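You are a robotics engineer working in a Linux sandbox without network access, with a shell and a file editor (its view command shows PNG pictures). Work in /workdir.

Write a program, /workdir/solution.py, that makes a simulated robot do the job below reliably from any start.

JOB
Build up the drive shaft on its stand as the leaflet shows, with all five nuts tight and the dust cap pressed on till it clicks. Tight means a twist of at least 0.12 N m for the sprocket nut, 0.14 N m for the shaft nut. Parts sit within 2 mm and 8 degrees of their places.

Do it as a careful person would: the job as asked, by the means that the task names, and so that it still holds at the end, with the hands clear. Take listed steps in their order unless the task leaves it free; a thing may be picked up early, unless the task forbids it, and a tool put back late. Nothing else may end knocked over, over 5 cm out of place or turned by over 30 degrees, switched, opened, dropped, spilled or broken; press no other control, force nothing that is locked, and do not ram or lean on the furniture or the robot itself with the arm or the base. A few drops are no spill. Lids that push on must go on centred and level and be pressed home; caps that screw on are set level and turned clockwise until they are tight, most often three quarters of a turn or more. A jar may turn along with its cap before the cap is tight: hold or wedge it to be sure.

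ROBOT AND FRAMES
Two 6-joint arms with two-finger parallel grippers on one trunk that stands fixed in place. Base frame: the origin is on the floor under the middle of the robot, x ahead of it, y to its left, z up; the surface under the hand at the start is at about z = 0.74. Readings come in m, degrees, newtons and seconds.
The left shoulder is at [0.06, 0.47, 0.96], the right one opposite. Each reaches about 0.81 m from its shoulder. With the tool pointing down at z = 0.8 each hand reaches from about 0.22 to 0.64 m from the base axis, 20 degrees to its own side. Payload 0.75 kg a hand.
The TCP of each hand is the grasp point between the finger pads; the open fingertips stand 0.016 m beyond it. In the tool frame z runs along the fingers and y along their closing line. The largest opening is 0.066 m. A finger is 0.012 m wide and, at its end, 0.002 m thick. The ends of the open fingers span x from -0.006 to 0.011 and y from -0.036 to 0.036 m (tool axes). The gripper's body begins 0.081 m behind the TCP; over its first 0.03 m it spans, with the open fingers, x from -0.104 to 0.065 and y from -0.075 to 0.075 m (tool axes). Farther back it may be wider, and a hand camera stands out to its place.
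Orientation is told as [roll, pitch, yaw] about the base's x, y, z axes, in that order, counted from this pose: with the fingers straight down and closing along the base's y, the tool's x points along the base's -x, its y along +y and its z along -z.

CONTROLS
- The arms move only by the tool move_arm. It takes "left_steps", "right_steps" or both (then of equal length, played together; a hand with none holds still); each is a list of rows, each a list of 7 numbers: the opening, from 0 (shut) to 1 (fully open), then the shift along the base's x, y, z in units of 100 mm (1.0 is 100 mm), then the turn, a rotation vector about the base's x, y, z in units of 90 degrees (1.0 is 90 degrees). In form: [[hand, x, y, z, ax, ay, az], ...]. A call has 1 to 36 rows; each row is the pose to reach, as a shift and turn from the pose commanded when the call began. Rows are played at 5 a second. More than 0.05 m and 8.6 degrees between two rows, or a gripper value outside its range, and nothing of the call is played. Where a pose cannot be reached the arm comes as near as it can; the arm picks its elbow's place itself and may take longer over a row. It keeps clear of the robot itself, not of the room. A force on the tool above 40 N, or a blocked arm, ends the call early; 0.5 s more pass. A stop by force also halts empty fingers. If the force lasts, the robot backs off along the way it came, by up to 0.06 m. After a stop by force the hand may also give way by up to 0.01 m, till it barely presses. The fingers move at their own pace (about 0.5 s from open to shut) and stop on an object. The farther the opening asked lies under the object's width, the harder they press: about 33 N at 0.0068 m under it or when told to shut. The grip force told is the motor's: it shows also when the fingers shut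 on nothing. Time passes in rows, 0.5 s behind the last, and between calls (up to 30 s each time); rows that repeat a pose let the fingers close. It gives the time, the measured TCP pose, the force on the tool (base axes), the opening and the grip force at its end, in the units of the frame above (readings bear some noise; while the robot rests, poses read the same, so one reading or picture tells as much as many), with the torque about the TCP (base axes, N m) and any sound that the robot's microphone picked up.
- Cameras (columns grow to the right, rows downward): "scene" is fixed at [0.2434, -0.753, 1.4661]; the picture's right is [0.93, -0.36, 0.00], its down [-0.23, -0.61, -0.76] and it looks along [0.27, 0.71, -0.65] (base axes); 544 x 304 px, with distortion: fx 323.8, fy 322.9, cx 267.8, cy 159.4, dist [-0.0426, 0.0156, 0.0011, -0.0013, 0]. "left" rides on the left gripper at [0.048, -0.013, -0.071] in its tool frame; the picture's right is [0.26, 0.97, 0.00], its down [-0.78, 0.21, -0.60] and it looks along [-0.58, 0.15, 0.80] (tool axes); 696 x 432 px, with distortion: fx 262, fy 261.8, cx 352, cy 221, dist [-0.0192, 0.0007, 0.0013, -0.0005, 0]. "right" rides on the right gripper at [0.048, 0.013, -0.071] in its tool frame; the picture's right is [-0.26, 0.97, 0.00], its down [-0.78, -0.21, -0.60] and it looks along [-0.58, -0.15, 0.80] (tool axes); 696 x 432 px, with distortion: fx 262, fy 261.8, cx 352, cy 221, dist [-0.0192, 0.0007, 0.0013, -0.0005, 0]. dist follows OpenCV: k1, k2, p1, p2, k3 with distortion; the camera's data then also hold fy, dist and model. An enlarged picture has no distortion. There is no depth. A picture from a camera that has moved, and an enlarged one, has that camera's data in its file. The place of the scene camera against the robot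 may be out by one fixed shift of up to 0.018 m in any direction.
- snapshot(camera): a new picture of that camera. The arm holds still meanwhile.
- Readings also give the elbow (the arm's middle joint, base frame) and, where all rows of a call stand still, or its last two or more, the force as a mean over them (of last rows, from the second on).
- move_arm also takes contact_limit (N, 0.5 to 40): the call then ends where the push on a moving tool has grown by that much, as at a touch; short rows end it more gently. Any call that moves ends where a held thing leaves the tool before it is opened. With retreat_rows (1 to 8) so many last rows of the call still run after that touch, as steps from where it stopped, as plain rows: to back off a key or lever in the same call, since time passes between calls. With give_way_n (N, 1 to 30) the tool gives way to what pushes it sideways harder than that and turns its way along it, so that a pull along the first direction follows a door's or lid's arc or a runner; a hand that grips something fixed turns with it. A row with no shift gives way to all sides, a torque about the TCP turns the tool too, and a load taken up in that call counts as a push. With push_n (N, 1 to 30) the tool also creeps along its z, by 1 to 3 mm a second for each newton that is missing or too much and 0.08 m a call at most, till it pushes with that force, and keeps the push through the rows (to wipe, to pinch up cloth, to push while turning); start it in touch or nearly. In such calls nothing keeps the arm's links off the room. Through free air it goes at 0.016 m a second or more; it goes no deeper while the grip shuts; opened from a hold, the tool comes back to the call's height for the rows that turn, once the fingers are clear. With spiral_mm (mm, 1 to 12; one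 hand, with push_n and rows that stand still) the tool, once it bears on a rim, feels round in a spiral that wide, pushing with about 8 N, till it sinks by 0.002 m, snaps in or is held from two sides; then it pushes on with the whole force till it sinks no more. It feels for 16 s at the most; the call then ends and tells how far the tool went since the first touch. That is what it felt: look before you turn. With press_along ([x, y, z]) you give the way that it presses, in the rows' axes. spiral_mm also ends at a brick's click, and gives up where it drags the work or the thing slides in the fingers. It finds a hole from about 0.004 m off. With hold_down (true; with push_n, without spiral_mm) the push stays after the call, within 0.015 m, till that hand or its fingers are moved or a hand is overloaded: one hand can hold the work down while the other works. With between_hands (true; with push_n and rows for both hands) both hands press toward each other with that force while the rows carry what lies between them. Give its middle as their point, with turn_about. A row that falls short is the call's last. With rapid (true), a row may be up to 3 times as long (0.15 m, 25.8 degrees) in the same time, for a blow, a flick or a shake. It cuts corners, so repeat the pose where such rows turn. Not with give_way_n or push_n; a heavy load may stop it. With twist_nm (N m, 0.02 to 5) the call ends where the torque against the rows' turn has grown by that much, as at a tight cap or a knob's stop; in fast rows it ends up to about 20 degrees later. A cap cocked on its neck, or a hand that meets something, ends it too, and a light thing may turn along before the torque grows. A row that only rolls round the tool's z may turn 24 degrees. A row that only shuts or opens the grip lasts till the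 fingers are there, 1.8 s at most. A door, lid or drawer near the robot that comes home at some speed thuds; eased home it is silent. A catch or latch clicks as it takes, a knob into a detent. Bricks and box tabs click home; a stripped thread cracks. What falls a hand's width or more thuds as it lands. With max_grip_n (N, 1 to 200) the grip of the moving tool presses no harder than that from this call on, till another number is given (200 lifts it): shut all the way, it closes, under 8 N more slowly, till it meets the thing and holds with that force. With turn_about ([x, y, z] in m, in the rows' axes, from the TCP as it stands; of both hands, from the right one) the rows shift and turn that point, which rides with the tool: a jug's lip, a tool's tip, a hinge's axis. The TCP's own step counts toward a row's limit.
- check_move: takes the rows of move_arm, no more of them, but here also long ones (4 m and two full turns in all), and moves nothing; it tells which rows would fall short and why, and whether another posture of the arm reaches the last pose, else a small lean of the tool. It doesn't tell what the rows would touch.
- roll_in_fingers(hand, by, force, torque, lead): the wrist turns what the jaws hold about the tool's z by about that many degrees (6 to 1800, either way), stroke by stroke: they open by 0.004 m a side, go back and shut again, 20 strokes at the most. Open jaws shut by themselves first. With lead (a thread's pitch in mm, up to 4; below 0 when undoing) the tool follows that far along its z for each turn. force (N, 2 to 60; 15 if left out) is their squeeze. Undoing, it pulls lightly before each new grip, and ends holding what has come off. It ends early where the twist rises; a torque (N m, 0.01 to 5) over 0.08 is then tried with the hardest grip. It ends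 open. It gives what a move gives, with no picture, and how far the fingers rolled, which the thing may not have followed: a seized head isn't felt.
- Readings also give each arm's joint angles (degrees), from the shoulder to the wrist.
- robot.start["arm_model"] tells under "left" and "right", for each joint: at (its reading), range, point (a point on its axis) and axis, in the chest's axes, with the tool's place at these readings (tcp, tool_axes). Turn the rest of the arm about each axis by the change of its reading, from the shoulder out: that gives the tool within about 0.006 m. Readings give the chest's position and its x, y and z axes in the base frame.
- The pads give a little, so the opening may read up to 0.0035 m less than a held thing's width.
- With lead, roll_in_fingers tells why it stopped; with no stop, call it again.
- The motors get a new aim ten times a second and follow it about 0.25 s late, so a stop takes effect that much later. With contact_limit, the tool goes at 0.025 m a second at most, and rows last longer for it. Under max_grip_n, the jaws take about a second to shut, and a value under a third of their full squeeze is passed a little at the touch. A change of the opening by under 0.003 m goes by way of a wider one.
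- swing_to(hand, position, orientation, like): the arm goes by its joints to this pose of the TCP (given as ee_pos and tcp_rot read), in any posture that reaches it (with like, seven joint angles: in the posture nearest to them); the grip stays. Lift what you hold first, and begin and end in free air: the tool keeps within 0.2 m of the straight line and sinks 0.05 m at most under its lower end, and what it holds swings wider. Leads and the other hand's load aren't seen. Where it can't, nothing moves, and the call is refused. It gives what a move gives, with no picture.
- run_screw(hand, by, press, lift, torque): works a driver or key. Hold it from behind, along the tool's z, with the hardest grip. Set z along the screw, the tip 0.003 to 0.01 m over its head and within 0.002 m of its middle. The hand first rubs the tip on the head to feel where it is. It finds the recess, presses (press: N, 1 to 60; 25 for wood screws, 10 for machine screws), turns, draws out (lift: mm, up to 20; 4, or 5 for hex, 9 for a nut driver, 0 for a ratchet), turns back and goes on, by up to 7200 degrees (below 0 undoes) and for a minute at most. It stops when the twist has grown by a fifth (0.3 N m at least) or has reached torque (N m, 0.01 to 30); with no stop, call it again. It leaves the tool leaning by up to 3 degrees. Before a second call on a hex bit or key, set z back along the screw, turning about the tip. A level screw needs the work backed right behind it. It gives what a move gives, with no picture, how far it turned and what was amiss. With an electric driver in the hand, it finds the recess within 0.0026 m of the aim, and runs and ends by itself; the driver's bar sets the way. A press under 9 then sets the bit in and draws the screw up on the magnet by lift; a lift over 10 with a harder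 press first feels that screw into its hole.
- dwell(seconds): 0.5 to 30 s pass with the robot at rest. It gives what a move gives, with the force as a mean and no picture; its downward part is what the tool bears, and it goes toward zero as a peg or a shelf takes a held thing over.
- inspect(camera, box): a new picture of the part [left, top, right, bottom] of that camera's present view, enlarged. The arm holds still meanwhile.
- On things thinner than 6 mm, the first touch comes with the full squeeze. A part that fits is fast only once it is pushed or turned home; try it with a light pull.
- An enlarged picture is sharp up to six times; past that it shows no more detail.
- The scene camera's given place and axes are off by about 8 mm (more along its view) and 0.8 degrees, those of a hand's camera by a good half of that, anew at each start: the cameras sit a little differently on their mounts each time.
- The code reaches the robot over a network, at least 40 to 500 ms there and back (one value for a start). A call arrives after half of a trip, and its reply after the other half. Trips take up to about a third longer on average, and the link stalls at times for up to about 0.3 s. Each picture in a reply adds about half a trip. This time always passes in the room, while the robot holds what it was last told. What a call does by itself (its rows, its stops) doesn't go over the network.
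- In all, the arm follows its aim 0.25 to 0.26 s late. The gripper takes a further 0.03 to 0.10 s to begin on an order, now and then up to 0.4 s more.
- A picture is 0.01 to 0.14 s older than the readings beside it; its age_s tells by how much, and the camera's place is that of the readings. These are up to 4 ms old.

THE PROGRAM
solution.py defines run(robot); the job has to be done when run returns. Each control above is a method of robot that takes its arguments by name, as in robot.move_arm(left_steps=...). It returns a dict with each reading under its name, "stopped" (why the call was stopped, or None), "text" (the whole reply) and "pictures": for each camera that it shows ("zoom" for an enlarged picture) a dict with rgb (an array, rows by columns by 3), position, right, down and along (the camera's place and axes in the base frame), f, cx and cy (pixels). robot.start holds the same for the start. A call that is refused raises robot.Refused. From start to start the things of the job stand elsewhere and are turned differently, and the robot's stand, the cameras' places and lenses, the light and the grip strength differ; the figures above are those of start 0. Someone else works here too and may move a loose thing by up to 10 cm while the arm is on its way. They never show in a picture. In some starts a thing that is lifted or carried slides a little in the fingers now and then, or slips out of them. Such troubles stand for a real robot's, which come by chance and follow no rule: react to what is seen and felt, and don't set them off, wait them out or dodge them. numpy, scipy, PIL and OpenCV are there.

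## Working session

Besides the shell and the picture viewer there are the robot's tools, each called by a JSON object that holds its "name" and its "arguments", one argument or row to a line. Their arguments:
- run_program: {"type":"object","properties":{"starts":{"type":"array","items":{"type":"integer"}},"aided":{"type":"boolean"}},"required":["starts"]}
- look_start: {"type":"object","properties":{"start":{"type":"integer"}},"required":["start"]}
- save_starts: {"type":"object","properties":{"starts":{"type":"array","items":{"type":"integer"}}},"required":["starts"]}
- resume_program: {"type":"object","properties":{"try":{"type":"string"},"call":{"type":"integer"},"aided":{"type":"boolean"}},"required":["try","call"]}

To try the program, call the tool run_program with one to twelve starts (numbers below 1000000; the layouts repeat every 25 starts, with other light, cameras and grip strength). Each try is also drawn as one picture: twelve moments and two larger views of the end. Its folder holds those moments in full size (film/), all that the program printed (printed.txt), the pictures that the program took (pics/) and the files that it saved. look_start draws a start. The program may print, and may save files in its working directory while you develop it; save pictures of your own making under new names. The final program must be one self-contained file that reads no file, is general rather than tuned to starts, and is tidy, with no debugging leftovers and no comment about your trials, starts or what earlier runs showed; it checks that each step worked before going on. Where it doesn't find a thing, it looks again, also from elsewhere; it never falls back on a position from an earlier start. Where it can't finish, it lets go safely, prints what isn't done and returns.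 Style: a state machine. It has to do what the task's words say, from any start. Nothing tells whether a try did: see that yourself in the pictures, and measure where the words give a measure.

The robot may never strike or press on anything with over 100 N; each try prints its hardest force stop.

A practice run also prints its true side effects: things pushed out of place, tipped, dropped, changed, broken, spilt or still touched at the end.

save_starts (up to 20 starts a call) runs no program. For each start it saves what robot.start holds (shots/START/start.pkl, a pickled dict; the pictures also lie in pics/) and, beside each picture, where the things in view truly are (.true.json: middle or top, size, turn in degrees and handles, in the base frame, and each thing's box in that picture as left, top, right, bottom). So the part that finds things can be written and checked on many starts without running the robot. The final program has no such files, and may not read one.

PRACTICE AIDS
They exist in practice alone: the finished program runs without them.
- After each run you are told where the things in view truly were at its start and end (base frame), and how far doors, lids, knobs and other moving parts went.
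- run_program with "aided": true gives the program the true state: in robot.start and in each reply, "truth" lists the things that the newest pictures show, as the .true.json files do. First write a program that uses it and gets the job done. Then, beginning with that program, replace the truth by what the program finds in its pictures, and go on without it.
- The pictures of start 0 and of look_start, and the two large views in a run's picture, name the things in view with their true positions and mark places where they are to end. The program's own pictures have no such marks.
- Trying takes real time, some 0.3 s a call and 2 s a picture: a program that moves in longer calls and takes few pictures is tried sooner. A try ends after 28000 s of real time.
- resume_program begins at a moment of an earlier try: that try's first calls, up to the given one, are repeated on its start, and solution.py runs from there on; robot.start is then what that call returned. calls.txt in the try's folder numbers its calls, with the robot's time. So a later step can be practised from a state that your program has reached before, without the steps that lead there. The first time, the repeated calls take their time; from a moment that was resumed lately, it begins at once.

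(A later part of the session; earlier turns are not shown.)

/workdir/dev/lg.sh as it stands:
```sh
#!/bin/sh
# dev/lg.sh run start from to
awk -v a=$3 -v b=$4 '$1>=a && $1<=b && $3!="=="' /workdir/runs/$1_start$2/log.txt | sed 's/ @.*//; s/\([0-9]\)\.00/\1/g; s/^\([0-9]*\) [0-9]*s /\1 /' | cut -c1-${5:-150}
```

{"name": "run_program", "arguments": {
  "starts": [100,101,102,103,104,105,106,107,108,109,110,111],
  "aided": true
}}

```text
start 100: the program ran to its end; ended at 1855 s after 1001 calls; force stops 0; side effects: none; picture: runs/035_start100/film.png
truly, at the start (base frame, m): ball bearing middle [0.277, 0.015, 0.752], turned 47.0 degrees; short spacer middle [0.377, 0.263, 0.757], turned -17.0 degrees; red disc hub middle [0.377, -0.018, 0.762], turned 9.0 degrees; brake disc middle [0.543, 0.387, 0.756], turned 122.0 degrees; clamp plate middle [0.635, 0.153, 0.755], turned -107.0 degrees; long spacer middle [0.393, 0.385, 0.756], turned 50.0 degrees; ball bearing middle [0.285, 0.303, 0.755], turned -113.0 degrees; short spacer middle [0.434, 0.325, 0.757], turned 99.0 degrees; blue sprocket hub middle [0.55, -0.144, 0.762], turned -71.0 degrees; chain sprocket middle [0.629, -0.291, 0.758], turned 164.0 degrees; shaft washer middle [0.34, -0.159, 0.76], turned -99.0 degrees; sprocket nut middle [0.277, -0.254, 0.752], turned -132.0 degrees; sprocket nut middle [0.295, 0.082, 0.763], turned 171.0 degrees; sprocket nut middle [0.507, -0.248, 0.763], turned 159.0 degrees; sprocket nut middle [0.413, -0.396, 0.752], turned -13.0 degrees; shaft nut middle [0.386, 0.086, 0.756], turned 10.0 degrees
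truly, at the end (base frame, m): ball bearing middle [0.5, 0.012, 0.785], turned 116.0 degrees; short spacer middle [0.5, 0.012, 0.877], turned 16.0 degrees; red disc hub middle [0.5, 0.012, 0.814], turned 89.0 degrees; brake disc middle [0.5, 0.012, 0.817], turned -1.0 degrees; clamp plate middle [0.5, 0.012, 0.831], turned -158.0 degrees; long spacer middle [0.5, 0.012, 0.848], turned -116.0 degrees; ball bearing middle [0.5, 0.012, 0.865], turned 18.0 degrees; short spacer middle [0.5, 0.012, 0.797], turned 122.0 degrees; blue sprocket hub middle [0.5, 0.012, 0.894], turned -94.0 degrees; chain sprocket middle [0.5, 0.013, 0.897], turned -94.0 degrees; shaft washer middle [0.5, 0.012, 0.906], turned -74.0 degrees; sprocket nut middle [0.498, -0.026, 0.905], turned 126.0 degrees; sprocket nut middle [0.538, 0.01, 0.905], turned -145.0 degrees; sprocket nut middle [0.462, 0.015, 0.905], turned 139.0 degrees; sprocket nut middle [0.502, 0.05, 0.905], turned 136.0 degrees; shaft nut middle [0.5, 0.012, 0.912], turned 39.0 degrees
The drive shaft is built up, its five nuts are tight and the dust cap has clicked home.

start 101: the program ran to its end; ended at 812 s after 518 calls; force stops 1, the hardest at 40 N; side effects: none; picture: runs/035_start101/film.png
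truly, at the start (base frame, m): ball bearing middle [0.644, 0.163, 0.752], turned 20.0 degrees; short spacer middle [0.638, 0.247, 0.752], turned -53.0 degrees; red disc hub middle [0.545, 0.261, 0.762], turned -66.0 degrees; brake disc middle [0.584, 0.44, 0.758], turned 42.0 degrees; clamp plate middle [0.283, 0.149, 0.754], turned -166.0 degrees; long spacer middle [0.319, 0.237, 0.762], turned 161.0 degrees; ball bearing middle [0.338, 0.345, 0.757], turned -149.0 degrees; short spacer middle [0.446, 0.25, 0.757], turned 123.0 degrees; blue sprocket hub middle [0.607, -0.052, 0.762], turned 102.0 degrees; chain sprocket middle [0.591, -0.239, 0.758], turned 54.0 degrees; shaft washer middle [0.34, -0.059, 0.76], turned -99.0 degrees; sprocket nut middle [0.641, 0.06, 0.752], turned 99.0 degrees; sprocket nut middle [0.379, 0.11, 0.763], turned -96.0 degrees; sprocket nut middle [0.447, -0.129, 0.763], turned -73.0 degrees; sprocket nut middle [0.389, 0.012, 0.763], turned 102.0 degrees; shaft nut middle [0.283, -0.149, 0.751], turned 35.0 degrees
truly, at the end (base frame, m): ball bearing middle [0.5, 0.111, 0.785], turned 58.0 degrees; short spacer middle [0.5, 0.111, 0.877], turned -154.0 degrees; red disc hub middle [0.5, 0.111, 0.814], turned -90.0 degrees; brake disc middle [0.499, 0.112, 0.817], turned -90.0 degrees; clamp plate middle [0.5, 0.111, 0.831], turned -66.0 degrees; long spacer middle [0.5, 0.111, 0.848], turned 22.0 degrees; ball bearing middle [0.499, 0.111, 0.865], turned 111.0 degrees; short spacer middle [0.5, 0.111, 0.797], turned 82.0 degrees; blue sprocket hub middle [0.5, 0.111, 0.894], turned 92.0 degrees; chain sprocket middle [0.499, 0.103, 0.912], turned 1.0 degrees; shaft washer middle [0.34, -0.059, 0.76], turned -99.0 degrees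; sprocket nut middle [0.309, 0.012, 0.763], turned -6.0 degrees; sprocket nut middle [0.379, 0.11, 0.763], turned -96.0 degrees; sprocket nut middle [0.447, -0.129, 0.763], turned -73.0 degrees; sprocket nut middle [0.389, 0.012, 0.763], turned 102.0 degrees; shaft nut middle [0.282, -0.149, 0.751], turned 35.0 degrees
Stopped, as no chain sprocket is to be found. Not done: chain sprocket, sprocket nut, sprocket nut, sprocket nut, sprocket nut, shaft washer, shaft nut, dust cap.

start 102: the program ran to its end; ended at 1070 s after 629 calls; force stops 0; side effects: none; picture: runs/035_start102/film.png
truly, at the start (base frame, m): ball bearing middle [0.281, 0.154, 0.753], turned -143.0 degrees; short spacer middle [0.611, 0.065, 0.757], turned 123.0 degrees; red disc hub middle [0.59, 0.148, 0.762], turned 83.0 degrees; brake disc middle [0.547, 0.379, 0.757], turned 125.0 degrees; clamp plate middle [0.332, 0.284, 0.757], turned -93.0 degrees; long spacer middle [0.297, 0.343, 0.762], turned 65.0 degrees; ball bearing middle [0.374, 0.417, 0.746], turned 141.0 degrees; short spacer middle [0.268, -0.098, 0.746], turned 169.0 degrees; blue sprocket hub middle [0.44, -0.404, 0.751], turned 92.0 degrees; chain sprocket middle [0.614, -0.33, 0.758], turned -3.0 degrees; shaft washer middle [0.34, -0.159, 0.76], turned -99.0 degrees; sprocket nut middle [0.356, 0.168, 0.763], turned 82.0 degrees; sprocket nut middle [0.493, -0.302, 0.763], turned 141.0 degrees; sprocket nut middle [0.423, -0.314, 0.763], turned 128.0 degrees; sprocket nut middle [0.321, -0.327, 0.763], turned -95.0 degrees; shaft nut middle [0.592, -0.234, 0.756], turned -105.0 degrees
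truly, at the end (base frame, m): ball bearing middle [0.5, 0.011, 0.785], turned 167.0 degrees; short spacer middle [0.5, 0.011, 0.797], turned 94.0 degrees; red disc hub middle [0.5, 0.011, 0.814], turned 89.0 degrees; brake disc middle [0.5, 0.011, 0.817], turned -1.0 degrees; clamp plate middle [0.5, 0.011, 0.831], turned 7.0 degrees; long spacer middle [0.5, 0.011, 0.848], turned 116.0 degrees; ball bearing middle [0.5, 0.011, 0.865], turned 174.0 degrees; short spacer middle [0.5, 0.011, 0.877], turned 70.0 degrees; blue sprocket hub middle [0.5, 0.011, 0.894], turned 93.0 degrees; chain sprocket middle [0.451, -0.098, 0.76], turned -15.0 degrees; shaft washer middle [0.34, -0.159, 0.76], turned -99.0 degrees; sprocket nut middle [0.356, 0.168, 0.763], turned 82.0 degrees; sprocket nut middle [0.493, -0.302, 0.763], turned 141.0 degrees; sprocket nut middle [0.423, -0.314, 0.763], turned 128.0 degrees; sprocket nut middle [0.321, -0.327, 0.763], turned -95.0 degrees; shaft nut middle [0.592, -0.234, 0.756], turned -105.0 degrees
Stopped, as no chain sprocket is to be found. Not done: chain sprocket, sprocket nut, sprocket nut, sprocket nut, sprocket nut, shaft washer, shaft nut, dust cap.

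start 103: the program ran to its end; ended at 1749 s after 1022 calls; force stops 0; side effects: none; picture: runs/035_start103/film.png
truly, at the start (base frame, m): ball bearing middle [0.34, 0.106, 0.757], turned -123.0 degrees; short spacer middle [0.267, 0.177, 0.746], turned -111.0 degrees; red disc hub middle [0.424, 0.114, 0.762], turned 92.0 degrees; brake disc middle [0.564, 0.19, 0.758], turned -26.0 degrees; clamp plate middle [0.637, 0.013, 0.754], turned 74.0 degrees; long spacer middle [0.276, 0.066, 0.751], turned -83.0 degrees; ball bearing middle [0.391, 0.224, 0.757], turned 86.0 degrees; short spacer middle [0.341, 0.296, 0.757], turned -13.0 degrees; blue sprocket hub middle [0.308, -0.093, 0.762], turned 18.0 degrees; chain sprocket middle [0.571, -0.32, 0.758], turned 165.0 degrees; shaft washer middle [0.34, -0.209, 0.76], turned -99.0 degrees; sprocket nut middle [0.391, -0.421, 0.749], turned 85.0 degrees; sprocket nut middle [0.391, -0.273, 0.763], turned 64.0 degrees; sprocket nut middle [0.45, -0.354, 0.763], turned -30.0 degrees; sprocket nut middle [0.266, -0.369, 0.749], turned -2.0 degrees; shaft nut middle [0.265, -0.283, 0.745], turned 116.0 degrees
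truly, at the end (base frame, m): ball bearing middle [0.501, -0.038, 0.785], turned -53.0 degrees; short spacer middle [0.5, -0.038, 0.877], turned -2.0 degrees; red disc hub middle [0.5, -0.038, 0.814], turned 87.0 degrees; brake disc middle [0.501, -0.037, 0.817], turned -93.0 degrees; clamp plate middle [0.5, -0.038, 0.831], turned 145.0 degrees; long spacer middle [0.5, -0.038, 0.848], turned 56.0 degrees; ball bearing middle [0.5, -0.038, 0.865], turned 15.0 degrees; short spacer middle [0.5, -0.038, 0.797], turned -134.0 degrees; blue sprocket hub middle [0.5, -0.037, 0.894], turned 89.0 degrees; chain sprocket middle [0.5, -0.037, 0.897], turned -91.0 degrees; shaft washer middle [0.501, -0.037, 0.907], turned 56.0 degrees; sprocket nut middle [0.499, -0.075, 0.905], turned 129.0 degrees; sprocket nut middle [0.462, -0.037, 0.905], turned 20.0 degrees; sprocket nut middle [0.538, -0.038, 0.905], turned 73.0 degrees; sprocket nut middle [0.501, 0.001, 0.905], turned -175.0 degrees; shaft nut middle [0.5, -0.038, 0.913], turned 76.0 degrees
The drive shaft is built up, its five nuts are tight and the dust cap has clicked home.

start 104: the program ran to its end; ended at 1771 s after 1050 calls; force stops 0; side effects: none; picture: runs/035_start104/film.png
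truly, at the start (base frame, m): ball bearing middle [0.425, 0.11, 0.757], turned 180.0 degrees; short spacer middle [0.384, -0.152, 0.757], turned -42.0 degrees; red disc hub middle [0.629, 0.172, 0.762], turned -169.0 degrees; brake disc middle [0.599, 0.306, 0.758], turned -24.0 degrees; clamp plate middle [0.634, -0.081, 0.755], turned -114.0 degrees; long spacer middle [0.413, 0.341, 0.753], turned 178.0 degrees; ball bearing middle [0.282, 0.27, 0.754], turned -94.0 degrees; short spacer middle [0.334, -0.035, 0.757], turned 72.0 degrees; blue sprocket hub middle [0.536, -0.21, 0.762], turned -172.0 degrees; chain sprocket middle [0.522, -0.373, 0.758], turned -29.0 degrees; shaft washer middle [0.34, -0.209, 0.76], turned -99.0 degrees; sprocket nut middle [0.336, -0.136, 0.763], turned 94.0 degrees; sprocket nut middle [0.488, 0.062, 0.763], turned 174.0 degrees; sprocket nut middle [0.277, -0.052, 0.752], turned 140.0 degrees; sprocket nut middle [0.275, -0.148, 0.752], turned -73.0 degrees; shaft nut middle [0.279, -0.186, 0.745], turned 117.0 degrees
truly, at the end (base frame, m): ball bearing middle [0.501, -0.038, 0.785], turned 150.0 degrees; short spacer middle [0.501, -0.038, 0.877], turned 13.0 degrees; red disc hub middle [0.501, -0.038, 0.814], turned 87.0 degrees; brake disc middle [0.5, -0.037, 0.817], turned -93.0 degrees; clamp plate middle [0.501, -0.038, 0.831], turned 134.0 degrees; long spacer middle [0.501, -0.038, 0.848], turned 113.0 degrees; ball bearing middle [0.501, -0.038, 0.865], turned 39.0 degrees; short spacer middle [0.5, -0.038, 0.797], turned 66.0 degrees; blue sprocket hub middle [0.501, -0.038, 0.894], turned -93.0 degrees; chain sprocket middle [0.501, -0.038, 0.897], turned 87.0 degrees; shaft washer middle [0.501, -0.037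, 0.907], turned 83.0 degrees; sprocket nut middle [0.539, -0.04, 0.905], turned 9.0 degrees; sprocket nut middle [0.463, -0.036, 0.905], turned -140.0 degrees; sprocket nut middle [0.503, 0.0, 0.905], turned 14.0 degrees; sprocket nut middle [0.498, -0.076, 0.905], turned -171.0 degrees; shaft nut middle [0.501, -0.038, 0.913], turned -83.0 degrees
The drive shaft is built up, its five nuts are tight and the dust cap has clicked home.

start 105: the program ran to its end; ended at 1923 s after 1085 calls; force stops 0; side effects: none; picture: runs/035_start105/film.png
truly, at the start (base frame, m): ball bearing middle [0.274, 0.183, 0.752], turned 79.0 degrees; short spacer middle [0.394, 0.369, 0.757], turned -158.0 degrees; red disc hub middle [0.638, 0.035, 0.76], turned -67.0 degrees; brake disc middle [0.562, 0.317, 0.758], turned 157.0 degrees; clamp plate middle [0.379, 0.075, 0.757], turned 26.0 degrees; long spacer middle [0.366, 0.159, 0.762], turned 150.0 degrees; ball bearing middle [0.312, 0.292, 0.757], turned -159.0 degrees; short spacer middle [0.478, 0.172, 0.757], turned 85.0 degrees; blue sprocket hub middle [0.55, -0.144, 0.762], turned -71.0 degrees; chain sprocket middle [0.599, -0.313, 0.758], turned -166.0 degrees; shaft washer middle [0.34, -0.159, 0.76], turned -99.0 degrees; sprocket nut middle [0.298, -0.022, 0.763], turned 148.0 degrees; sprocket nut middle [0.654, -0.078, 0.749], turned 174.0 degrees; sprocket nut middle [0.342, -0.373, 0.752], turned -84.0 degrees; sprocket nut middle [0.436, -0.226, 0.763], turned -178.0 degrees; shaft nut middle [0.394, -0.281, 0.756], turned -172.0 degrees
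truly, at the end (base frame, m): ball bearing middle [0.5, 0.012, 0.785], turned -122.0 degrees; short spacer middle [0.5, 0.012, 0.877], turned 89.0 degrees; red disc hub middle [0.5, 0.012, 0.814], turned -91.0 degrees; brake disc middle [0.5, 0.013, 0.817], turned 89.0 degrees; clamp plate middle [0.5, 0.012, 0.831], turned 75.0 degrees; long spacer middle [0.5, 0.012, 0.848], turned 167.0 degrees; ball bearing middle [0.5, 0.012, 0.865], turned -104.0 degrees; short spacer middle [0.5, 0.012, 0.797], turned 144.0 degrees; blue sprocket hub middle [0.5, 0.012, 0.894], turned -94.0 degrees; chain sprocket middle [0.5, 0.013, 0.897], turned 176.0 degrees; shaft washer middle [0.5, 0.012, 0.906], turned -20.0 degrees; sprocket nut middle [0.538, 0.01, 0.905], turned -145.0 degrees; sprocket nut middle [0.497, -0.026, 0.905], turned -103.0 degrees; sprocket nut middle [0.502, 0.05, 0.905], turned -163.0 degrees; sprocket nut middle [0.462, 0.015, 0.905], turned 140.0 degrees; dust cap middle [0.5, 0.012, 0.921], turned 161.0 degrees
The drive shaft is built up, its five nuts are tight and the dust cap has clicked home.

start 106: the program ran to its end; ended at 2044 s after 1016 calls; force stops 0; side effects: none; picture: runs/035_start106/film.png
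truly, at the start (base frame, m): ball bearing middle [0.372, 0.174, 0.757], turned -96.0 degrees; short spacer middle [0.31, 0.296, 0.757], turned -169.0 degrees; red disc hub middle [0.645, 0.099, 0.759], turned 119.0 degrees; brake disc middle [0.566, 0.321, 0.758], turned 178.0 degrees; clamp plate middle [0.335, -0.083, 0.757], turned -60.0 degrees; long spacer middle [0.268, 0.133, 0.751], turned 127.0 degrees; ball bearing middle [0.376, 0.349, 0.757], turned -86.0 degrees; short spacer middle [0.281, 0.181, 0.752], turned 96.0 degrees; blue sprocket hub middle [0.557, -0.175, 0.762], turned 119.0 degrees; chain sprocket middle [0.543, -0.345, 0.758], turned 8.0 degrees; shaft washer middle [0.34, -0.159, 0.76], turned -99.0 degrees; sprocket nut middle [0.366, -0.312, 0.763], turned -115.0 degrees; sprocket nut middle [0.464, -0.151, 0.763], turned -172.0 degrees; sprocket nut middle [0.393, -0.389, 0.752], turned -50.0 degrees; sprocket nut middle [0.312, -0.307, 0.763], turned -174.0 degrees; shaft nut middle [0.299, -0.003, 0.756], turned -98.0 degrees
truly, at the end (base frame, m): ball bearing middle [0.481, -0.004, 0.865], turned -146.0 degrees; short spacer middle [0.481, -0.004, 0.877], turned -101.0 degrees; red disc hub middle [0.481, -0.004, 0.814], turned 106.0 degrees; brake disc middle [0.481, -0.004, 0.817], turned 105.0 degrees; clamp plate middle [0.481, -0.004, 0.831], turned -35.0 degrees; long spacer middle [0.481, -0.004, 0.848], turned -110.0 degrees; ball bearing middle [0.481, -0.004, 0.785], turned 52.0 degrees; short spacer middle [0.481, -0.004, 0.797], turned -73.0 degrees; blue sprocket hub middle [0.481, -0.004, 0.894], turned 103.0 degrees; chain sprocket middle [0.481, -0.004, 0.897], turned 103.0 degrees; shaft washer middle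 [0.481, -0.004, 0.906], turned -32.0 degrees; sprocket nut middle [0.444, -0.013, 0.905], turned -163.0 degrees; sprocket nut middle [0.518, 0.005, 0.905], turned 150.0 degrees; sprocket nut middle [0.472, 0.033, 0.905], turned 68.0 degrees; sprocket nut middle [0.49, -0.041, 0.905], turned -110.0 degrees; shaft nut middle [0.481, -0.004, 0.912], turned -168.0 degrees
The drive shaft is built up, its five nuts are tight and the dust cap has clicked home.

start 107: the program ran to its end; ended at 1923 s after 1006 calls; force stops 0; side effects: none; picture: runs/035_start107/film.png
truly, at the start (base frame, m): ball bearing middle [0.328, 0.249, 0.753], turned -162.0 degrees; short spacer middle [0.316, 0.089, 0.746], turned -57.0 degrees; red disc hub middle [0.404, 0.376, 0.762], turned -116.0 degrees; brake disc middle [0.669, 0.394, 0.758], turned -92.0 degrees; clamp plate middle [0.461, 0.278, 0.757], turned -140.0 degrees; long spacer middle [0.71, 0.238, 0.752], turned 82.0 degrees; ball bearing middle [0.572, 0.41, 0.757], turned 97.0 degrees; short spacer middle [0.398, 0.202, 0.757], turned -44.0 degrees; blue sprocket hub middle [0.6, -0.094, 0.762], turned -71.0 degrees; chain sprocket middle [0.535, -0.341, 0.754], turned -159.0 degrees; shaft washer middle [0.39, -0.109, 0.76], turned -99.0 degrees; sprocket nut middle [0.348, -0.212, 0.763], turned 8.0 degrees; sprocket nut middle [0.324, -0.092, 0.752], turned -127.0 degrees; sprocket nut middle [0.464, -0.002, 0.763], turned 166.0 degrees; sprocket nut middle [0.5, -0.039, 0.763], turned 66.0 degrees; shaft nut middle [0.349, -0.019, 0.756], turned -80.0 degrees
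truly, at the end (base frame, m): ball bearing middle [0.549, 0.062, 0.865], turned -35.0 degrees; short spacer middle [0.549, 0.062, 0.877], turned 45.0 degrees; red disc hub middle [0.549, 0.062, 0.814], turned -91.0 degrees; brake disc middle [0.549, 0.062, 0.817], turned -90.0 degrees; clamp plate middle [0.549, 0.062, 0.831], turned -120.0 degrees; long spacer middle [0.549, 0.062, 0.848], turned 150.0 degrees; ball bearing middle [0.549, 0.062, 0.785], turned 47.0 degrees; short spacer middle [0.549, 0.062, 0.797], turned 44.0 degrees; blue sprocket hub middle [0.549, 0.062, 0.894], turned -90.0 degrees; chain sprocket middle [0.549, 0.062, 0.897], turned -90.0 degrees; shaft washer middle [0.549, 0.062, 0.907], turned 6.0 degrees; sprocket nut middle [0.549, 0.024, 0.905], turned 137.0 degrees; sprocket nut middle [0.511, 0.062, 0.905], turned -129.0 degrees; sprocket nut middle [0.587, 0.062, 0.905], turned 110.0 degrees; sprocket nut middle [0.549, 0.1, 0.905], turned 88.0 degrees; shaft nut middle [0.549, 0.062, 0.913], turned 59.0 degrees
The drive shaft is built up, its five nuts are tight and the dust cap has clicked home.

start 108: the program ran to its end; ended at 2115 s after 975 calls; force stops 0; side effects: none; picture: runs/035_start108/film.png
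truly, at the start (base frame, m): ball bearing middle [0.322, 0.235, 0.752], turned -99.0 degrees; short spacer middle [0.42, 0.013, 0.757], turned -162.0 degrees; red disc hub middle [0.673, 0.264, 0.762], turned -174.0 degrees; brake disc middle [0.625, 0.446, 0.758], turned 112.0 degrees; clamp plate middle [0.479, 0.418, 0.757], turned 75.0 degrees; long spacer middle [0.397, 0.485, 0.756], turned 113.0 degrees; ball bearing middle [0.405, 0.398, 0.757], turned -95.0 degrees; short spacer middle [0.644, 0.148, 0.757], turned 55.0 degrees; blue sprocket hub middle [0.6, -0.044, 0.762], turned -71.0 degrees; chain sprocket middle [0.561, -0.239, 0.758], turned 110.0 degrees; shaft washer middle [0.39, -0.059, 0.76], turned -99.0 degrees; sprocket nut middle [0.572, 0.247, 0.763], turned 22.0 degrees; sprocket nut middle [0.322, 0.0, 0.752], turned -172.0 degrees; sprocket nut middle [0.417, 0.083, 0.763], turned -102.0 degrees; sprocket nut middle [0.409, -0.203, 0.763], turned -126.0 degrees; shaft nut middle [0.465, 0.151, 0.756], turned -17.0 degrees
truly, at the end (base frame, m): ball bearing middle [0.55, 0.111, 0.785], turned -17.0 degrees; short spacer middle [0.55, 0.111, 0.797], turned -143.0 degrees; brake disc middle [0.549, 0.111, 0.817], turned 2.0 degrees; clamp plate middle [0.55, 0.111, 0.831], turned 87.0 degrees; long spacer middle [0.55, 0.111, 0.848], turned -47.0 degrees; ball bearing middle [0.55, 0.111, 0.865], turned -51.0 degrees; short spacer middle [0.55, 0.111, 0.877], turned 43.0 degrees; blue sprocket hub middle [0.55, 0.111, 0.894], turned -94.0 degrees; chain sprocket middle [0.55, 0.111, 0.897], turned 86.0 degrees; shaft washer middle [0.55, 0.11, 0.907], turned 19.0 degrees; sprocket nut middle [0.588, 0.108, 0.905], turned 45.0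 degrees; sprocket nut middle [0.512, 0.113, 0.905], turned -130.0 degrees; sprocket nut middle [0.552, 0.149, 0.905], turned -127.0 degrees; sprocket nut middle [0.547, 0.073, 0.905], turned -42.0 degrees; shaft nut middle [0.55, 0.111, 0.913], turned 2.0 degrees; dust cap middle [0.55, 0.111, 0.921], turned -4.0 degrees
The drive shaft is built up, its five nuts are tight and the dust cap has clicked home.

start 109: the program ran to its end; ended at 713 s after 439 calls; force stops 0; side effects: none; picture: runs/035_start109/film.png
truly, at the start (base frame, m): ball bearing middle [0.277, 0.164, 0.752], turned 3.0 degrees; short spacer middle [0.342, 0.175, 0.757], turned -144.0 degrees; red disc hub middle [0.459, 0.155, 0.762], turned -177.0 degrees; brake disc middle [0.589, 0.362, 0.758], turned -130.0 degrees; clamp plate middle [0.425, 0.272, 0.757], turned 41.0 degrees; long spacer middle [0.606, 0.048, 0.762], turned -78.0 degrees; ball bearing middle [0.369, 0.37, 0.757], turned -116.0 degrees; short spacer middle [0.291, 0.075, 0.757], turned 98.0 degrees; blue sprocket hub middle [0.643, -0.072, 0.76], turned -98.0 degrees; chain sprocket middle [0.626, -0.301, 0.758], turned 6.0 degrees; shaft washer middle [0.34, -0.159, 0.76], turned -99.0 degrees; sprocket nut middle [0.41, -0.383, 0.752], turned -163.0 degrees; sprocket nut middle [0.412, -0.031, 0.763], turned -158.0 degrees; sprocket nut middle [0.409, -0.275, 0.763], turned -99.0 degrees; sprocket nut middle [0.32, -0.36, 0.752], turned -145.0 degrees; shaft nut middle [0.335, -0.099, 0.756], turned -26.0 degrees
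truly, at the end (base frame, m): ball bearing middle [0.499, 0.011, 0.785], turned 174.0 degrees; short spacer middle [0.499, 0.011, 0.877], turned 156.0 degrees; red disc hub middle [0.499, 0.012, 0.814], turned 90.0 degrees; brake disc middle [0.499, 0.012, 0.817], turned 179.0 degrees; clamp plate middle [0.5, 0.011, 0.831], turned -19.0 degrees; long spacer middle [0.5, 0.012, 0.848], turned -20.0 degrees; ball bearing middle [0.499, 0.011, 0.865], turned 145.0 degrees; short spacer middle [0.499, 0.012, 0.797], turned 140.0 degrees; blue sprocket hub middle [0.5, 0.011, 0.894], turned -86.0 degrees; chain sprocket middle [0.5, 0.011, 0.897], turned 4.0 degrees; shaft washer middle [0.34, -0.159, 0.76], turned -99.0 degrees; sprocket nut middle [0.41, -0.383, 0.752], turned -163.0 degrees; sprocket nut middle [0.412, -0.031, 0.763], turned -158.0 degrees; sprocket nut middle [0.409, -0.275, 0.763], turned -99.0 degrees; sprocket nut middle [0.32, -0.36, 0.752], turned -145.0 degrees; shaft nut middle [0.335, -0.099, 0.756], turned -26.0 degrees
Stopped, as no chain sprocket is to be found. Not done: chain sprocket, sprocket nut, sprocket nut, sprocket nut, sprocket nut, shaft washer, shaft nut, dust cap.

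start 110: the program ran to its end; ended at 2074 s after 1011 calls; force stops 0; side effects: none; picture: runs/035_start110/film.png
truly, at the start (base frame, m): ball bearing middle [0.296, 0.258, 0.757], turned 98.0 degrees; short spacer middle [0.326, 0.311, 0.757], turned 13.0 degrees; red disc hub middle [0.54, 0.238, 0.762], turned -126.0 degrees; brake disc middle [0.551, 0.39, 0.756], turned -174.0 degrees; clamp plate middle [0.443, 0.209, 0.757], turned 151.0 degrees; long spacer middle [0.261, 0.076, 0.752], turned 97.0 degrees; ball bearing middle [0.391, 0.293, 0.757], turned -139.0 degrees; short spacer middle [0.429, 0.368, 0.757], turned 81.0 degrees; blue sprocket hub middle [0.314, -0.348, 0.762], turned 56.0 degrees; chain sprocket middle [0.613, -0.326, 0.758], turned -118.0 degrees; shaft washer middle [0.34, -0.159, 0.76], turned -99.0 degrees; sprocket nut middle [0.297, -0.073, 0.763], turned 124.0 degrees; sprocket nut middle [0.302, -0.03, 0.763], turned 91.0 degrees; sprocket nut middle [0.408, -0.091, 0.763], turned -93.0 degrees; sprocket nut middle [0.36, -0.103, 0.763], turned 151.0 degrees; shaft nut middle [0.415, -0.393, 0.745], turned 161.0 degrees
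truly, at the end (base frame, m): ball bearing middle [0.5, 0.012, 0.865], turned 168.0 degrees; short spacer middle [0.5, 0.012, 0.877], turned 67.0 degrees; red disc hub middle [0.5, 0.012, 0.814], turned -92.0 degrees; brake disc middle [0.5, 0.011, 0.817], turned 88.0 degrees; clamp plate middle [0.5, 0.012, 0.831], turned -126.0 degrees; long spacer middle [0.5, 0.012, 0.848], turned -75.0 degrees; ball bearing middle [0.5, 0.012, 0.785], turned -59.0 degrees; short spacer middle [0.5, 0.012, 0.797], turned 92.0 degrees; blue sprocket hub middle [0.5, 0.012, 0.894], turned -94.0 degrees; chain sprocket middle [0.5, 0.012, 0.897], turned 176.0 degrees; shaft washer middle [0.5, 0.012, 0.906], turned 61.0 degrees; sprocket nut middle [0.462, 0.014, 0.905], turned 160.0 degrees; sprocket nut middle [0.538, 0.009, 0.905], turned 157.0 degrees; sprocket nut middle [0.498, -0.026, 0.905], turned -160.0 degrees; sprocket nut middle [0.503, 0.05, 0.905], turned 165.0 degrees; dust cap middle [0.5, 0.012, 0.921], turned 35.0 degrees
The drive shaft is built up, its five nuts are tight and the dust cap has clicked home.

start 111: the program ran to its end; ended at 2054 s after 1034 calls; force stops 0; side effects: none; picture: runs/035_start111/film.png
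truly, at the start (base frame, m): ball bearing middle [0.322, 0.34, 0.757], turned 123.0 degrees; short spacer middle [0.282, -0.061, 0.752], turned -167.0 degrees; red disc hub middle [0.639, 0.072, 0.76], turned -7.0 degrees; brake disc middle [0.561, 0.325, 0.758], turned -170.0 degrees; clamp plate middle [0.386, -0.071, 0.757], turned -75.0 degrees; long spacer middle [0.396, 0.144, 0.762], turned -32.0 degrees; ball bearing middle [0.436, 0.408, 0.746], turned -139.0 degrees; short spacer middle [0.388, 0.298, 0.757], turned 62.0 degrees; blue sprocket hub middle [0.603, -0.137, 0.762], turned -79.0 degrees; chain sprocket middle [0.546, -0.365, 0.756], turned 13.0 degrees; shaft washer middle [0.34, -0.159, 0.76], turned -99.0 degrees; sprocket nut middle [0.417, -0.221, 0.763], turned 23.0 degrees; sprocket nut middle [0.418, -0.381, 0.752], turned 154.0 degrees; sprocket nut middle [0.297, -0.235, 0.763], turned -109.0 degrees; sprocket nut middle [0.413, -0.267, 0.763], turned -49.0 degrees; shaft nut middle [0.395, 0.062, 0.756], turned 178.0 degrees
truly, at the end (base frame, m): ball bearing middle [0.5, 0.011, 0.785], turned -133.0 degrees; short spacer middle [0.5, 0.011, 0.797], turned -23.0 degrees; red disc hub middle [0.5, 0.011, 0.814], turned -89.0 degrees; brake disc middle [0.5, 0.012, 0.817], turned 91.0 degrees; clamp plate middle [0.5, 0.012, 0.831], turned -77.0 degrees; long spacer middle [0.5, 0.011, 0.848], turned -4.0 degrees; ball bearing middle [0.5, 0.011, 0.865], turned 116.0 degrees; short spacer middle [0.5, 0.011, 0.877], turned -30.0 degrees; blue sprocket hub middle [0.5, 0.011, 0.894], turned -93.0 degrees; chain sprocket middle [0.5, 0.011, 0.897], turned 87.0 degrees; shaft washer middle [0.499, 0.011, 0.906], turned 31.0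 degrees; sprocket nut middle [0.538, 0.01, 0.905], turned -41.0 degrees; sprocket nut middle [0.501, 0.049, 0.905], turned 76.0 degrees; sprocket nut middle [0.498, -0.027, 0.905], turned -173.0 degrees; sprocket nut middle [0.462, 0.013, 0.905], turned 19.0 degrees; shaft nut middle [0.5, 0.011, 0.913], turned -99.0 degrees
The drive shaft is built up, its five nuts are tight and the dust cap has clicked home.
```

```bash
cd /workdir; for s in $(seq 100 111); do echo "--- $s"; grep -h "TROUBLE\|CRASH\|stand again\|descend" runs/035_start$s/log.txt | cut -c1-150 | sed 's/@.*//'; done
```

```text
--- 100
122 234s TROUBLE Lost the red disc hub is not where it was 
--- 101
379 622s TROUBLE Stopped the right arm was stopped: stopped in row 2 (right hand): the force on the tool passed its limit at 40 N (the readings are fr
386 632s TROUBLE Trouble the chain sprocket is not seen on its seat 
388 634s TROUBLE Trouble the chain sprocket is not seen on its seat 
390 637s stand again 0.40 [0.4 -0.1 -0.0] 0.11
392 640s TROUBLE Trouble the chain sprocket is not seen on its seat 
394 642s stand again 0.42 [0.1 -0.3 -0.0] 0.20
396 646s TROUBLE Trouble the chain sprocket is not seen on its seat 
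396 646s TROUBLE Lost the chain sprocket is not where it was 
--- 102
296 492s TROUBLE Stopped the right arm was stopped: stopped in row 13 (right hand): the held thing left the tool; the commanded pose is now the measur
303 502s TROUBLE Trouble no arm gets at the chain sprocket 
303 502s TROUBLE Lost the chain sprocket is not where it was 
364 609s TROUBLE Trouble no arm gets at the chain sprocket 
364 609s TROUBLE Lost the chain sprocket is not where it was 
424 718s TROUBLE Trouble no arm gets at the chain sprocket 
424 718s TROUBLE Lost the chain sprocket is not where it was 
511 870s TROUBLE Trouble no arm gets at the chain sprocket 
511 870s TROUBLE Lost the chain sprocket is not where it was 
--- 103
509 859s descend 5.60 [7.2 7.5 0.4]
510 860s descend -3.47 [1.2 2.2 3.1]
--- 104
96 169s TROUBLE Lost the short spacer is not where it was 
278 483s descend 6.31 [-1.4 1.6 1.0]
279 484s descend -3.21 [-1.3 1.4 0.7]
--- 105
729 1303s TROUBLE Lost the sprocket nut is not where it was 
911 1605s TROUBLE Trouble the fingers have missed the shaft washer 
--- 106
453 889s TROUBLE Trouble the sprocket nut is not seen on its seat 
457 901s TROUBLE Trouble the sprocket nut is not seen on its seat 
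460 905s TROUBLE Trouble the sprocket nut is not seen on its seat 
462 909s stand again 0.17 [-11.6 -15.7 -0.0] 6.69
464 912s stand again 0.36 [-17.8 -17.5 -0.0] 17.32
681 1375s TROUBLE Lost the sprocket nut is not where it was 
--- 107
701 1325s TROUBLE Lost the sprocket nut is not where it was 
--- 108
592 1269s TROUBLE Lost the sprocket nut is not where it was 
--- 109
307 536s TROUBLE Trouble the chain sprocket is not seen on its seat 
309 537s TROUBLE Trouble the chain sprocket is not seen on its seat 
311 540s stand again 0.42 [0.2 -0.3 0.0] 0.16
313 542s TROUBLE Trouble the chain sprocket is not seen on its seat 
315 545s stand again 0.41 [0.2 -0.3 0.0] 0.14
317 548s TROUBLE Trouble the chain sprocket is not seen on its seat 
317 548s TROUBLE Lost the chain sprocket is not where it was 
--- 110
162 342s TROUBLE Caught the brake disc sticks on its way down 
951 1954s TROUBLE Stopped the left arm was stopped: stopped in row 1 (left hand): the held thing left the tool; the commanded pose is now the measured
--- 111
289 589s TROUBLE Trouble the fingers do not get down beside the blue sprocket hub 
334 667s TROUBLE Trouble the chain sprocket is not seen on its seat 
336 669s TROUBLE Trouble the chain sprocket is not seen on its seat 
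338 672s stand again 0.45 [0.2 -0.2 0.0] 0.10
340 675s TROUBLE Trouble the chain sprocket is not seen on its seat 
342 678s stand again 0.44 [-0.1 -0.2 0.0] 0.07
```

```bash
cd /workdir; echo 101; dev/lg.sh 035 101 340 398 170; echo 109; dev/lg.sh 035 109 285 318 170; echo 111; dev/lg.sh 035 111 312 348 170
```

```text
101
340 closed 27.20 28.80 [0.4 0.9 0.5 0.2 0.0 0.0]
342 hold 0.43 [0.7 -0.2 -0.9 -0.0 0.3 -0.3] 27.20 err[0.5 -1.3 0.0] tilt 1/1 yaw-0
342 carry 1.17
344 hold 0.47 [0.0 0.0 0.1 -0.1 0.0 -0.0] 27.10 err[0.9 -0.3 -0.1] tilt 0/0 yaw-0
345 free [2.2 -0.7 3.3 -0.1 -0.2 -0.6]
348 free [-0.3 -0.3 -0.4 -0.1 0.0 -0.1]
349 lower 0 4.13 9.13 12.10 14.03 [-1.4 -0.1] [0.6 0.7 0.9]
350 lower 0 -7.97 6.50 8.49 5.54 [-1.6 -0.4] [-3.2 -5.8 -0.6]
351 lower 0 -16.46 8.04 5.63 -0.09 [-1.1 -0.3] [-0.7 -1.4 3.7]
354 mounted 0.51 [-0.1 -0.3 -0.7 -0.1 0.2 1.9] 131.31 err[-0.1 -0.3 -0.7] tilt 0/0 yaw-0
354 plan chain sprocket 1.90 right 50 [595.3 -238.7 758.5] None
356 stack 0.52 [0.1 -0.6 -0.3] 0.02
358 seen 0.52 [-0.4 1.0 0.0 0.0 0.0 0.0] err[0.8 -0.1 0.5] tilt 0/0 yaw-0
359 over [-1.4 0.2 0.5 -0.1 0.5 -0.1]
360 down [1.3 -0.1 2.1 0.0 -0.2 0.1] [-9.9 -1.4 3.5]
366 settled [1.5 0.5 1.5 0.1 -0.1 0.3]
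367 closed 44.40 29.10 [0.9 0.8 1.4 0.1 -0.0 0.5]
369 hold 0.56 [0.9 -0.2 -1.7 1.3 0.4 0.9] 44.40 err[0.9 -0.4 1.2] tilt 2/1 yaw+0
369 carry 1.26
371 hold 0.61 [0.2 0.0 -0.2 0.0 0.1 0.1] 44.40 err[-0.1 0.1 0.6] tilt 0/0 yaw+0
372 free [-0.5 -0.2 -7.9 -0.4 0.5 -0.4]
379 STOPPED stopped in row 2 (right hand): the force on the tool passed its limit at 40 N (the readings are from after the stop); the commanded pose is now the measured o
379 TROUBLE Stopped the right arm was stopped: stopped in row 2 (right hand): the force on the tool passed its limit at 40 N (the readings are from after the stop); the c
380 lift 0.04 [6.6 10.2 -5.3]
381 lift 5.05 [-1.0 -1.2 -5.9]
382 lift -0.73 [0.7 2.0 -6.9]
383 lift -2.59 [2.6 4.4 -6.0]
386 mounted 0.14 [0.1 0.7 -17.6 2.4 -4.3 0.4] 147.61 err[0.6 8.6 -5.9] tilt 4/1 yaw+1
386 TROUBLE Trouble the chain sprocket is not seen on its seat
388 mounted 0.11 [-1.0 0.3 -12.2 -0.8 -0.3 0.1] 153 err[0.1 8.6 -0.5] tilt 2/1 yaw+1
388 TROUBLE Trouble the chain sprocket is not seen on its seat
390 stand again 0.40 [0.4 -0.1 -0.0] 0.11
392 mounted 0.11 [-0.8 -0.1 13.9 -0.5 -0.5 0.7] 152.90 err[0.2 8.1 -0.6] tilt 2/1 yaw+1
392 TROUBLE Trouble the chain sprocket is not seen on its seat
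394 stand again 0.42 [0.1 -0.3 -0.0] 0.20
396 mounted 0.12 [-1.3 -0.0 -12.4 -0.6 -0.4 0.1] 152.82 err[-0.3 8.2 -0.7] tilt 2/1 yaw+1
396 TROUBLE Trouble the chain sprocket is not seen on its seat
396 TROUBLE Lost the chain sprocket is not where it was
109
285 lower 0 -14.61 9.89 7.21 0.19 [-0.8 0.0] [-3.6 -4.3 2.4]
288 mounted 0.50 [0.4 -0.3 -0.5 -0.0 0.2 -0.1] 131.54 err[0.5 -0.3 -0.5] tilt 0/0 yaw+0
288 plan chain sprocket 0.14 right 35 [632.1 -299.6 758.5] None
290 stack 0.52 [0.5 -0.3 -0.6] 0.01
292 seen 0.55 [-1.4 0.6 0.0 0.0 0.0 -0.0] err[2.0 0.1 0.5] tilt 0/0 yaw+0
293 over [0.1 0.2 1.6 -0.1 0.1 -0.0]
294 down [-1.4 0.1 0.6 -0.1 0.3 0.3] [0.0 -0.4 2.9]
294 settled [-1.4 0.1 0.6 -0.1 0.3 0.3]
295 closed 44.90 32.50 [-0.6 0.4 0.7 0.1 0.1 0.1]
297 hold 0.51 [0.2 -0.2 -0.1 0.2 0.5 0.0] 44.90 err[2.8 0.1 0.3] tilt 1/1 yaw+0
297 carry 0.02
299 hold 0.49 [0.1 -0.1 -0.1 -0.1 0.0 -0.0] 44.90 err[-0.1 -0.1 0.1] tilt 0/0 yaw-0
300 free [-0.6 1.3 1.4 0.0 -0.0 -0.1]
301 free [-0.8 0.8 0.1 0.1 -0.2 0.2]
302 lower 0 4.56 9.56 4.27 15.29 [0.9 -0.3] [-1.2 0.1 2.8]
303 lower 0 0.29 6.50 8.70 6.59 [-1.7 -0.0] [-0.1 -1.1 -0.8]
304 lower 0 -8.41 6.50 6.10 0.49 [-0.7 -0.1] [-7.9 -6.9 0.6]
307 mounted 0.25 [1.1 0.5 -0.2 1.8 -2.3 0.6] 138.80 err[0.8 0.2 0.3] tilt 3/0 yaw-3
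307 TROUBLE Trouble the chain sprocket is not seen on its seat
309 mounted 0.24 [1.7 0.4 -0.7 0.9 -2.9 -0.1] 138.33 err[1.3 0.3 -0.2] tilt 3/0 yaw-4
309 TROUBLE Trouble the chain sprocket is not seen on its seat
311 stand again 0.42 [0.2 -0.3 0.0] 0.16
313 mounted 0.23 [1.3 0.3 -0.1 1.6 -2.4 0.5] 138.93 err[1.0 0.1 0.4] tilt 3/0 yaw-3
313 TROUBLE Trouble the chain sprocket is not seen on its seat
315 stand again 0.41 [0.2 -0.3 0.0] 0.14
317 mounted 0.26 [1.3 0.5 0.0 1.7 -2.4 0.6] 139.05 err[1.0 0.2 0.5] tilt 3/0 yaw-3
317 TROUBLE Trouble the chain sprocket is not seen on its seat
317 TROUBLE Lost the chain sprocket is not where it was
111
312 mounted 0.57 [0.0 0.3 -0.9 0.0 0.0 -0.1] 131.13 err[0.1 0.3 -0.9] tilt 0/0 yaw+0
312 plan chain sprocket 0.41 right 35 [559.8 -365.3 755.3] None
314 stack 0.57 [0.4 0.6 -0.8] 0.09
316 seen 0.59 [-0.2 0.2 0.9 0.1 0.2 0.2] err[1.4 -0.8 0.2] tilt 9/9 yaw+0
317 over [0.5 -0.0 1.2 0.2 -0.4 -0.1]
318 down [0.3 -1.3 2.1 0.1 0.2 -0.6] [-4.9 -2.9 4.4]
319 settled [-0.1 -0.4 -0.2 0.0 0.4 -0.4]
320 closed 44.90 33 [0.7 -0.0 0.1 -0.1 0.2 -0.1]
322 hold 0.48 [0.1 -0.1 -0.0 -0.1 -0.3 0.6] 44.90 err[1.2 -1.2 -0.1] tilt 8/8 yaw+0
322 carry 0.15
324 hold 0.45 [-0.0 -0.1 0.1 0.2 -0.1 0.0] 44.90 err[0.8 0.4 0.5] tilt 1/1 yaw+0
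325 free [0.2 -0.3 -2.4 0.4 0.5 0.0]
327 free [-0.8 -2.0 0.7 0.1 -0.1 -0.0]
329 lower 0 4.82 9.82 7.42 12.40 [-0.9 0.2] [0.3 -0.1 -0.3]
330 lower 0 -2.60 6.50 6.15 6.25 [-0.2 -0.7] [-2.7 -2.2 -1.3]
331 lower 0 -8.75 6.50 4.37 1.89 [0.0 -0.2] [1.0 0.9 0.4]
334 mounted 0.24 [-0.2 -0.3 0.6 2.5 1.1 2.1] 139.64 err[-0.1 -0.6 1.1] tilt 3/0 yaw+5
334 TROUBLE Trouble the chain sprocket is not seen on its seat
336 mounted 0.25 [0.5 -0.2 0.2 2.1 -1.4 0.6] 139.18 err[0.3 -0.4 0.7] tilt 3/0 yaw+4
336 TROUBLE Trouble the chain sprocket is not seen on its seat
338 stand again 0.45 [0.2 -0.2 0.0] 0.10
340 mounted 0.25 [-0.3 -0.2 0.7 2.5 1.3 2.1] 139.74 err[-0.1 -0.5 1.2] tilt 3/0 yaw+5
340 TROUBLE Trouble the chain sprocket is not seen on its seat
342 stand again 0.44 [-0.1 -0.2 0.0] 0.07
344 mounted 0.57 [-0.3 -0.7 0.4 -0.0 -0.0 -3.4] 139.43 err[-0.3 -0.7 0.9] tilt 0/0 yaw-0
344 plan sprocket nut 0.79 right 45 [430.3 -220.7 763.4] None
346 seen 0.68 [-0.5 -0.3 0.0 0.0 0.0 -0.7] err[0.6 -0.7 0.4] tilt 0/0 yaw-30
347 over [-0.4 -0.5 0.8 0.1 0.4 0.0]
348 down [0.5 0.4 1.8 0.0 -0.0 0.4] [-4.4 -1.2 3.9]
```

```bash
cd /workdir; echo 106; dev/lg.sh 035 106 385 470 130 | head -120; sed -n 370,380p runs/035_start101/calls.txt
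```

```text
106
385 spin 162.53 16 29.10 0.10 [-0.1 -0.5 -0.4]
386 back 0 [-0.9 -1.0 -1.4 -0.2 0.1 -0.0]
387 spin 102.53 16.30 28.60 0.03 [-0.3 -0.1 -0.8]
389 stack 0.52 [0.2 0.6 0.1] 0.36
389 stack 0.63 [-0.0 -0.2 -0.0] 1
389 mounted 0.56 [-0.1 -0.7 -0.1 0.9 0.4 -2.7] 145.55 err[1.1 -1.3 -0.1] tilt 1/0 yaw+30
389 round [] 5.86 2.93 2.84
390 back 1.37 [-0.6 0.5 -0.1 -0.2 0.0 -0.3]
391 spin 805.55 16.10 29 0.08 [-0.2 -0.7 -0.0]
392 back 0 [-0.3 0.3 1.7 0.1 -0.1 0.1]
394 spin 746.92 15.90 29.10 0.09 [0.1 -1.9 -0.7]
395 back 0 [-0.1 -0.5 0.0 -0.3 0.2 -0.3]
396 spin 686.92 16 28.30 0.05 [-0.0 -0.9 0.1]
397 back 0 [0.2 1.2 0.0 0.1 0.0 0.5]
398 spin 626.92 16 29.20 0.05 [-0.4 -1.0 0.3]
399 back 0 [-1.4 -0.0 0.2 0.0 -0.0 -0.1]
400 spin 566.92 16.30 28.90 0.09 [-0.3 -1.1 0.2]
401 back 0 [0.4 -1.2 -1.2 0.1 0.1 -0.3]
402 spin 506.92 16.10 29.20 0.06 [-0.1 -1.1 -0.6]
403 back 0 [0.6 0.6 1.1 -0.1 0.0 0.1]
404 spin 446.92 16.30 28.50 0.04 [-0.1 -1.3 1.3]
405 back 0 [-0.7 -0.8 -0.0 0.2 0.0 -0.1]
406 spin 386.92 16 29.30 0.08 [-0.3 -0.7 0.3]
407 back 0 [0.8 0.8 0.2 0.0 -0.0 0.0]
408 spin 326.92 16.40 28.90 0.06 [0.0 -1.4 1.0]
409 back 0 [0.6 0.1 0.3 0.0 -0.0 0.0]
410 spin 266.92 16.10 29.10 0.07 [0.0 -1.4 0.9]
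411 back 0 [-1.8 -0.1 -0.6 -0.1 0.1 -0.2]
412 spin 206.92 16.20 29 0.10 [-0.4 -0.5 -0.3]
413 back 0 [0.1 -0.2 0.3 0.1 -0.1 0.3]
414 spin 146.92 16.20 29.50 0.07 [0.1 -1.4 0.3]
415 back 0 [1.9 0.5 -0.8 0.1 -0.1 0.3]
416 spin 86.92 16.10 28.90 0.11 [0.4 -1.9 -0.5]
418 stack 0.55 [-0.2 -0.1 -0.3] -2.16
418 stack 0.61 [0.0 0.1 0.1] 0.86
418 mounted 0.56 [0.1 0.2 -0.1 -0.3 0.1 -0.0] 142.70 err[1.2 -2.0 0.1] tilt 0/0 yaw+29
418 round [] 2.84 0.67 0.56
419 back 1.34 [-0.8 1.0 -1.3 -0.2 0.2 -0.1]
420 grip 1.34 16.20 28.60 0.01 [-0.7 0.6 -1.2]
421 step 16.34 16.20 28.90 0.05 -0.03 [-0.5 -1.4 -1.0]
422 step 31.34 16.20 28.40 -0.02 -0.10 [-0.1 -2.2 -1.2]
423 step 46.34 16.20 28.90 0.07 -0.01 [-0.3 -1.3 -1.4]
424 step 60 16.20 29.40 0.08 0 [-0.1 -1.7 -1.2]
425 back 0 [0.5 -1.4 2.0 -0.0 -0.3 -0.0]
427 grip 0 16.20 29 -0.07 [-0.4 -0.8 -0.6]
428 step 15 16.20 28.40 0.05 -0.03 [-0.5 -0.7 -0.4]
429 step 30 16.20 28.70 0.03 -0.05 [-0.3 -0.7 -0.7]
430 step 45 16.20 28.90 0.05 -0.03 [-0.1 -0.2 -0.8]
431 step 60 16.20 29.30 0.05 -0.03 [-0.1 -0.4 -0.9]
432 back 0 [0.3 0.2 -0.4 -0.2 -0.1 0.0]
433 grip 0 16.30 29.70 0 [1.3 -1.3 0.1]
434 step 15 16.30 29.40 0.01 -0.06 [1.0 -1.4 -0.0]
435 step 30 16.30 28.70 0.04 -0.03 [0.7 -1.1 -0.0]
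436 step 45 16.30 29.20 0.02 -0.05 [0.3 -0.6 0.2]
437 step 60 16.30 29.10 0.06 -0.01 [0.0 -0.4 0.2]
438 back 0 [-0.2 0.2 0.3 -0.0 -0.0 -0.0]
439 grip 0 16.20 29 -0.04 [0.2 0.2 0.8]
440 step 15 16.20 28.60 0.03 -0.04 [0.3 -1.3 0.6]
441 step 30 16.20 29.30 0.09 0.02 [0.1 -1.3 0.5]
442 step 45 16.20 29.30 0.07 0 [0.1 -1.0 0.4]
443 step 60 16.20 29.50 0.09 0.02 [-0.1 -0.7 0.2]
444 back 0 [0.1 0.5 -0.9 0.1 0.2 -0.1]
445 grip 0 16.20 29.30 0.01 [0.7 -0.8 -0.9]
446 step 15 16.20 29.20 0.03 -0.04 [0.7 -0.6 -1.0]
447 step 30 16.20 28.80 0.02 -0.05 [0.6 -1.3 -1.0]
448 step 45 16.20 29 0.12 0.05 [0.3 -0.9 -1.0]
449 step 60 16.30 29 0.31 0.24 [-0.4 -2.4 -0.7]
450 back 0 [-1.1 -2.1 -0.2 -0.0 -0.0 -0.2]
451 grip 0 11.40 0.80 -0.04 [-1.4 -2.9 -0.1]
453 stack 0.06 [0.5 -1.2 -0.2] -5.95
453 stack 0.08 [9.7 1.2 -0.1] 4.37
453 mounted 0.21 [0.4 1.4 -2.7 -1.3 -2.2 9.6] 139.33 err[22.1 5.7 -2.3] tilt 2/0 yaw-14
453 TROUBLE Trouble the sprocket nut is not seen on its seat
457 stack 0.12 [-0.0 1.9 -0.1] -7.43
457 stack 0.11 [0.2 2.3 -0.1] -6.73
457 mounted 0.12 [1.5 -1.1 2.5 -0.7 -0.9 14.2] 144.50 err[23.3 3.4 2.9] tilt 1/0 yaw-10
457 TROUBLE Trouble the sprocket nut is not seen on its seat
460 stack 0.10 [-0.9 0.2 -1.3] -6.33
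460 stack 0.09 [0.6 3.7 -0.3] -9.78
460 mounted 0.13 [1.2 -1.1 -1.1 -0.6 -1.1 15.5] 140.91 err[22.9 3.4 -0.7] tilt 1/0 yaw-8
460 TROUBLE Trouble the sprocket nut is not seen on its seat
462 stand again 0.17 [-11.6 -15.7 -0.0] 6.69
464 stand again 0.36 [-17.8 -17.5 -0.0] 17.32
466 stack 0.58 [-1.2 1.5 -0.5] 0.30
466 stack 0.58 [-0.1 -0.3 0.3] -0.29
466 mounted 0.61 [0.2 0.3 -7.6 0.0 -0.1 -24.0] 141.90 err[2.0 -1.1 0.3] tilt 0/0 yaw+30
466 wrench left 30 60 6 5 11.35
470 stack 0.59 [-1.2 0.9 -0.1] 0.08
470 stack 0.61 [0.0 0.0 0.2] -0.04
470 mounted 0.62 [-0.9 0.1 0.3 0.5 1.1 -0.5] 142.23 err[1.4 -1.1 0.6] tilt 1/0 yaw+29
370 614.1 s move_arm
371 614.1 s inspect
372 615.5 s move_arm
373 616.5 s move_arm
374 617.5 s move_arm
375 618.2 s move_arm
376 619.1 s move_arm
377 620.0 s move_arm
378 620.8 s move_arm
379 621.6 s move_arm
380 623.6 s move_arm
```

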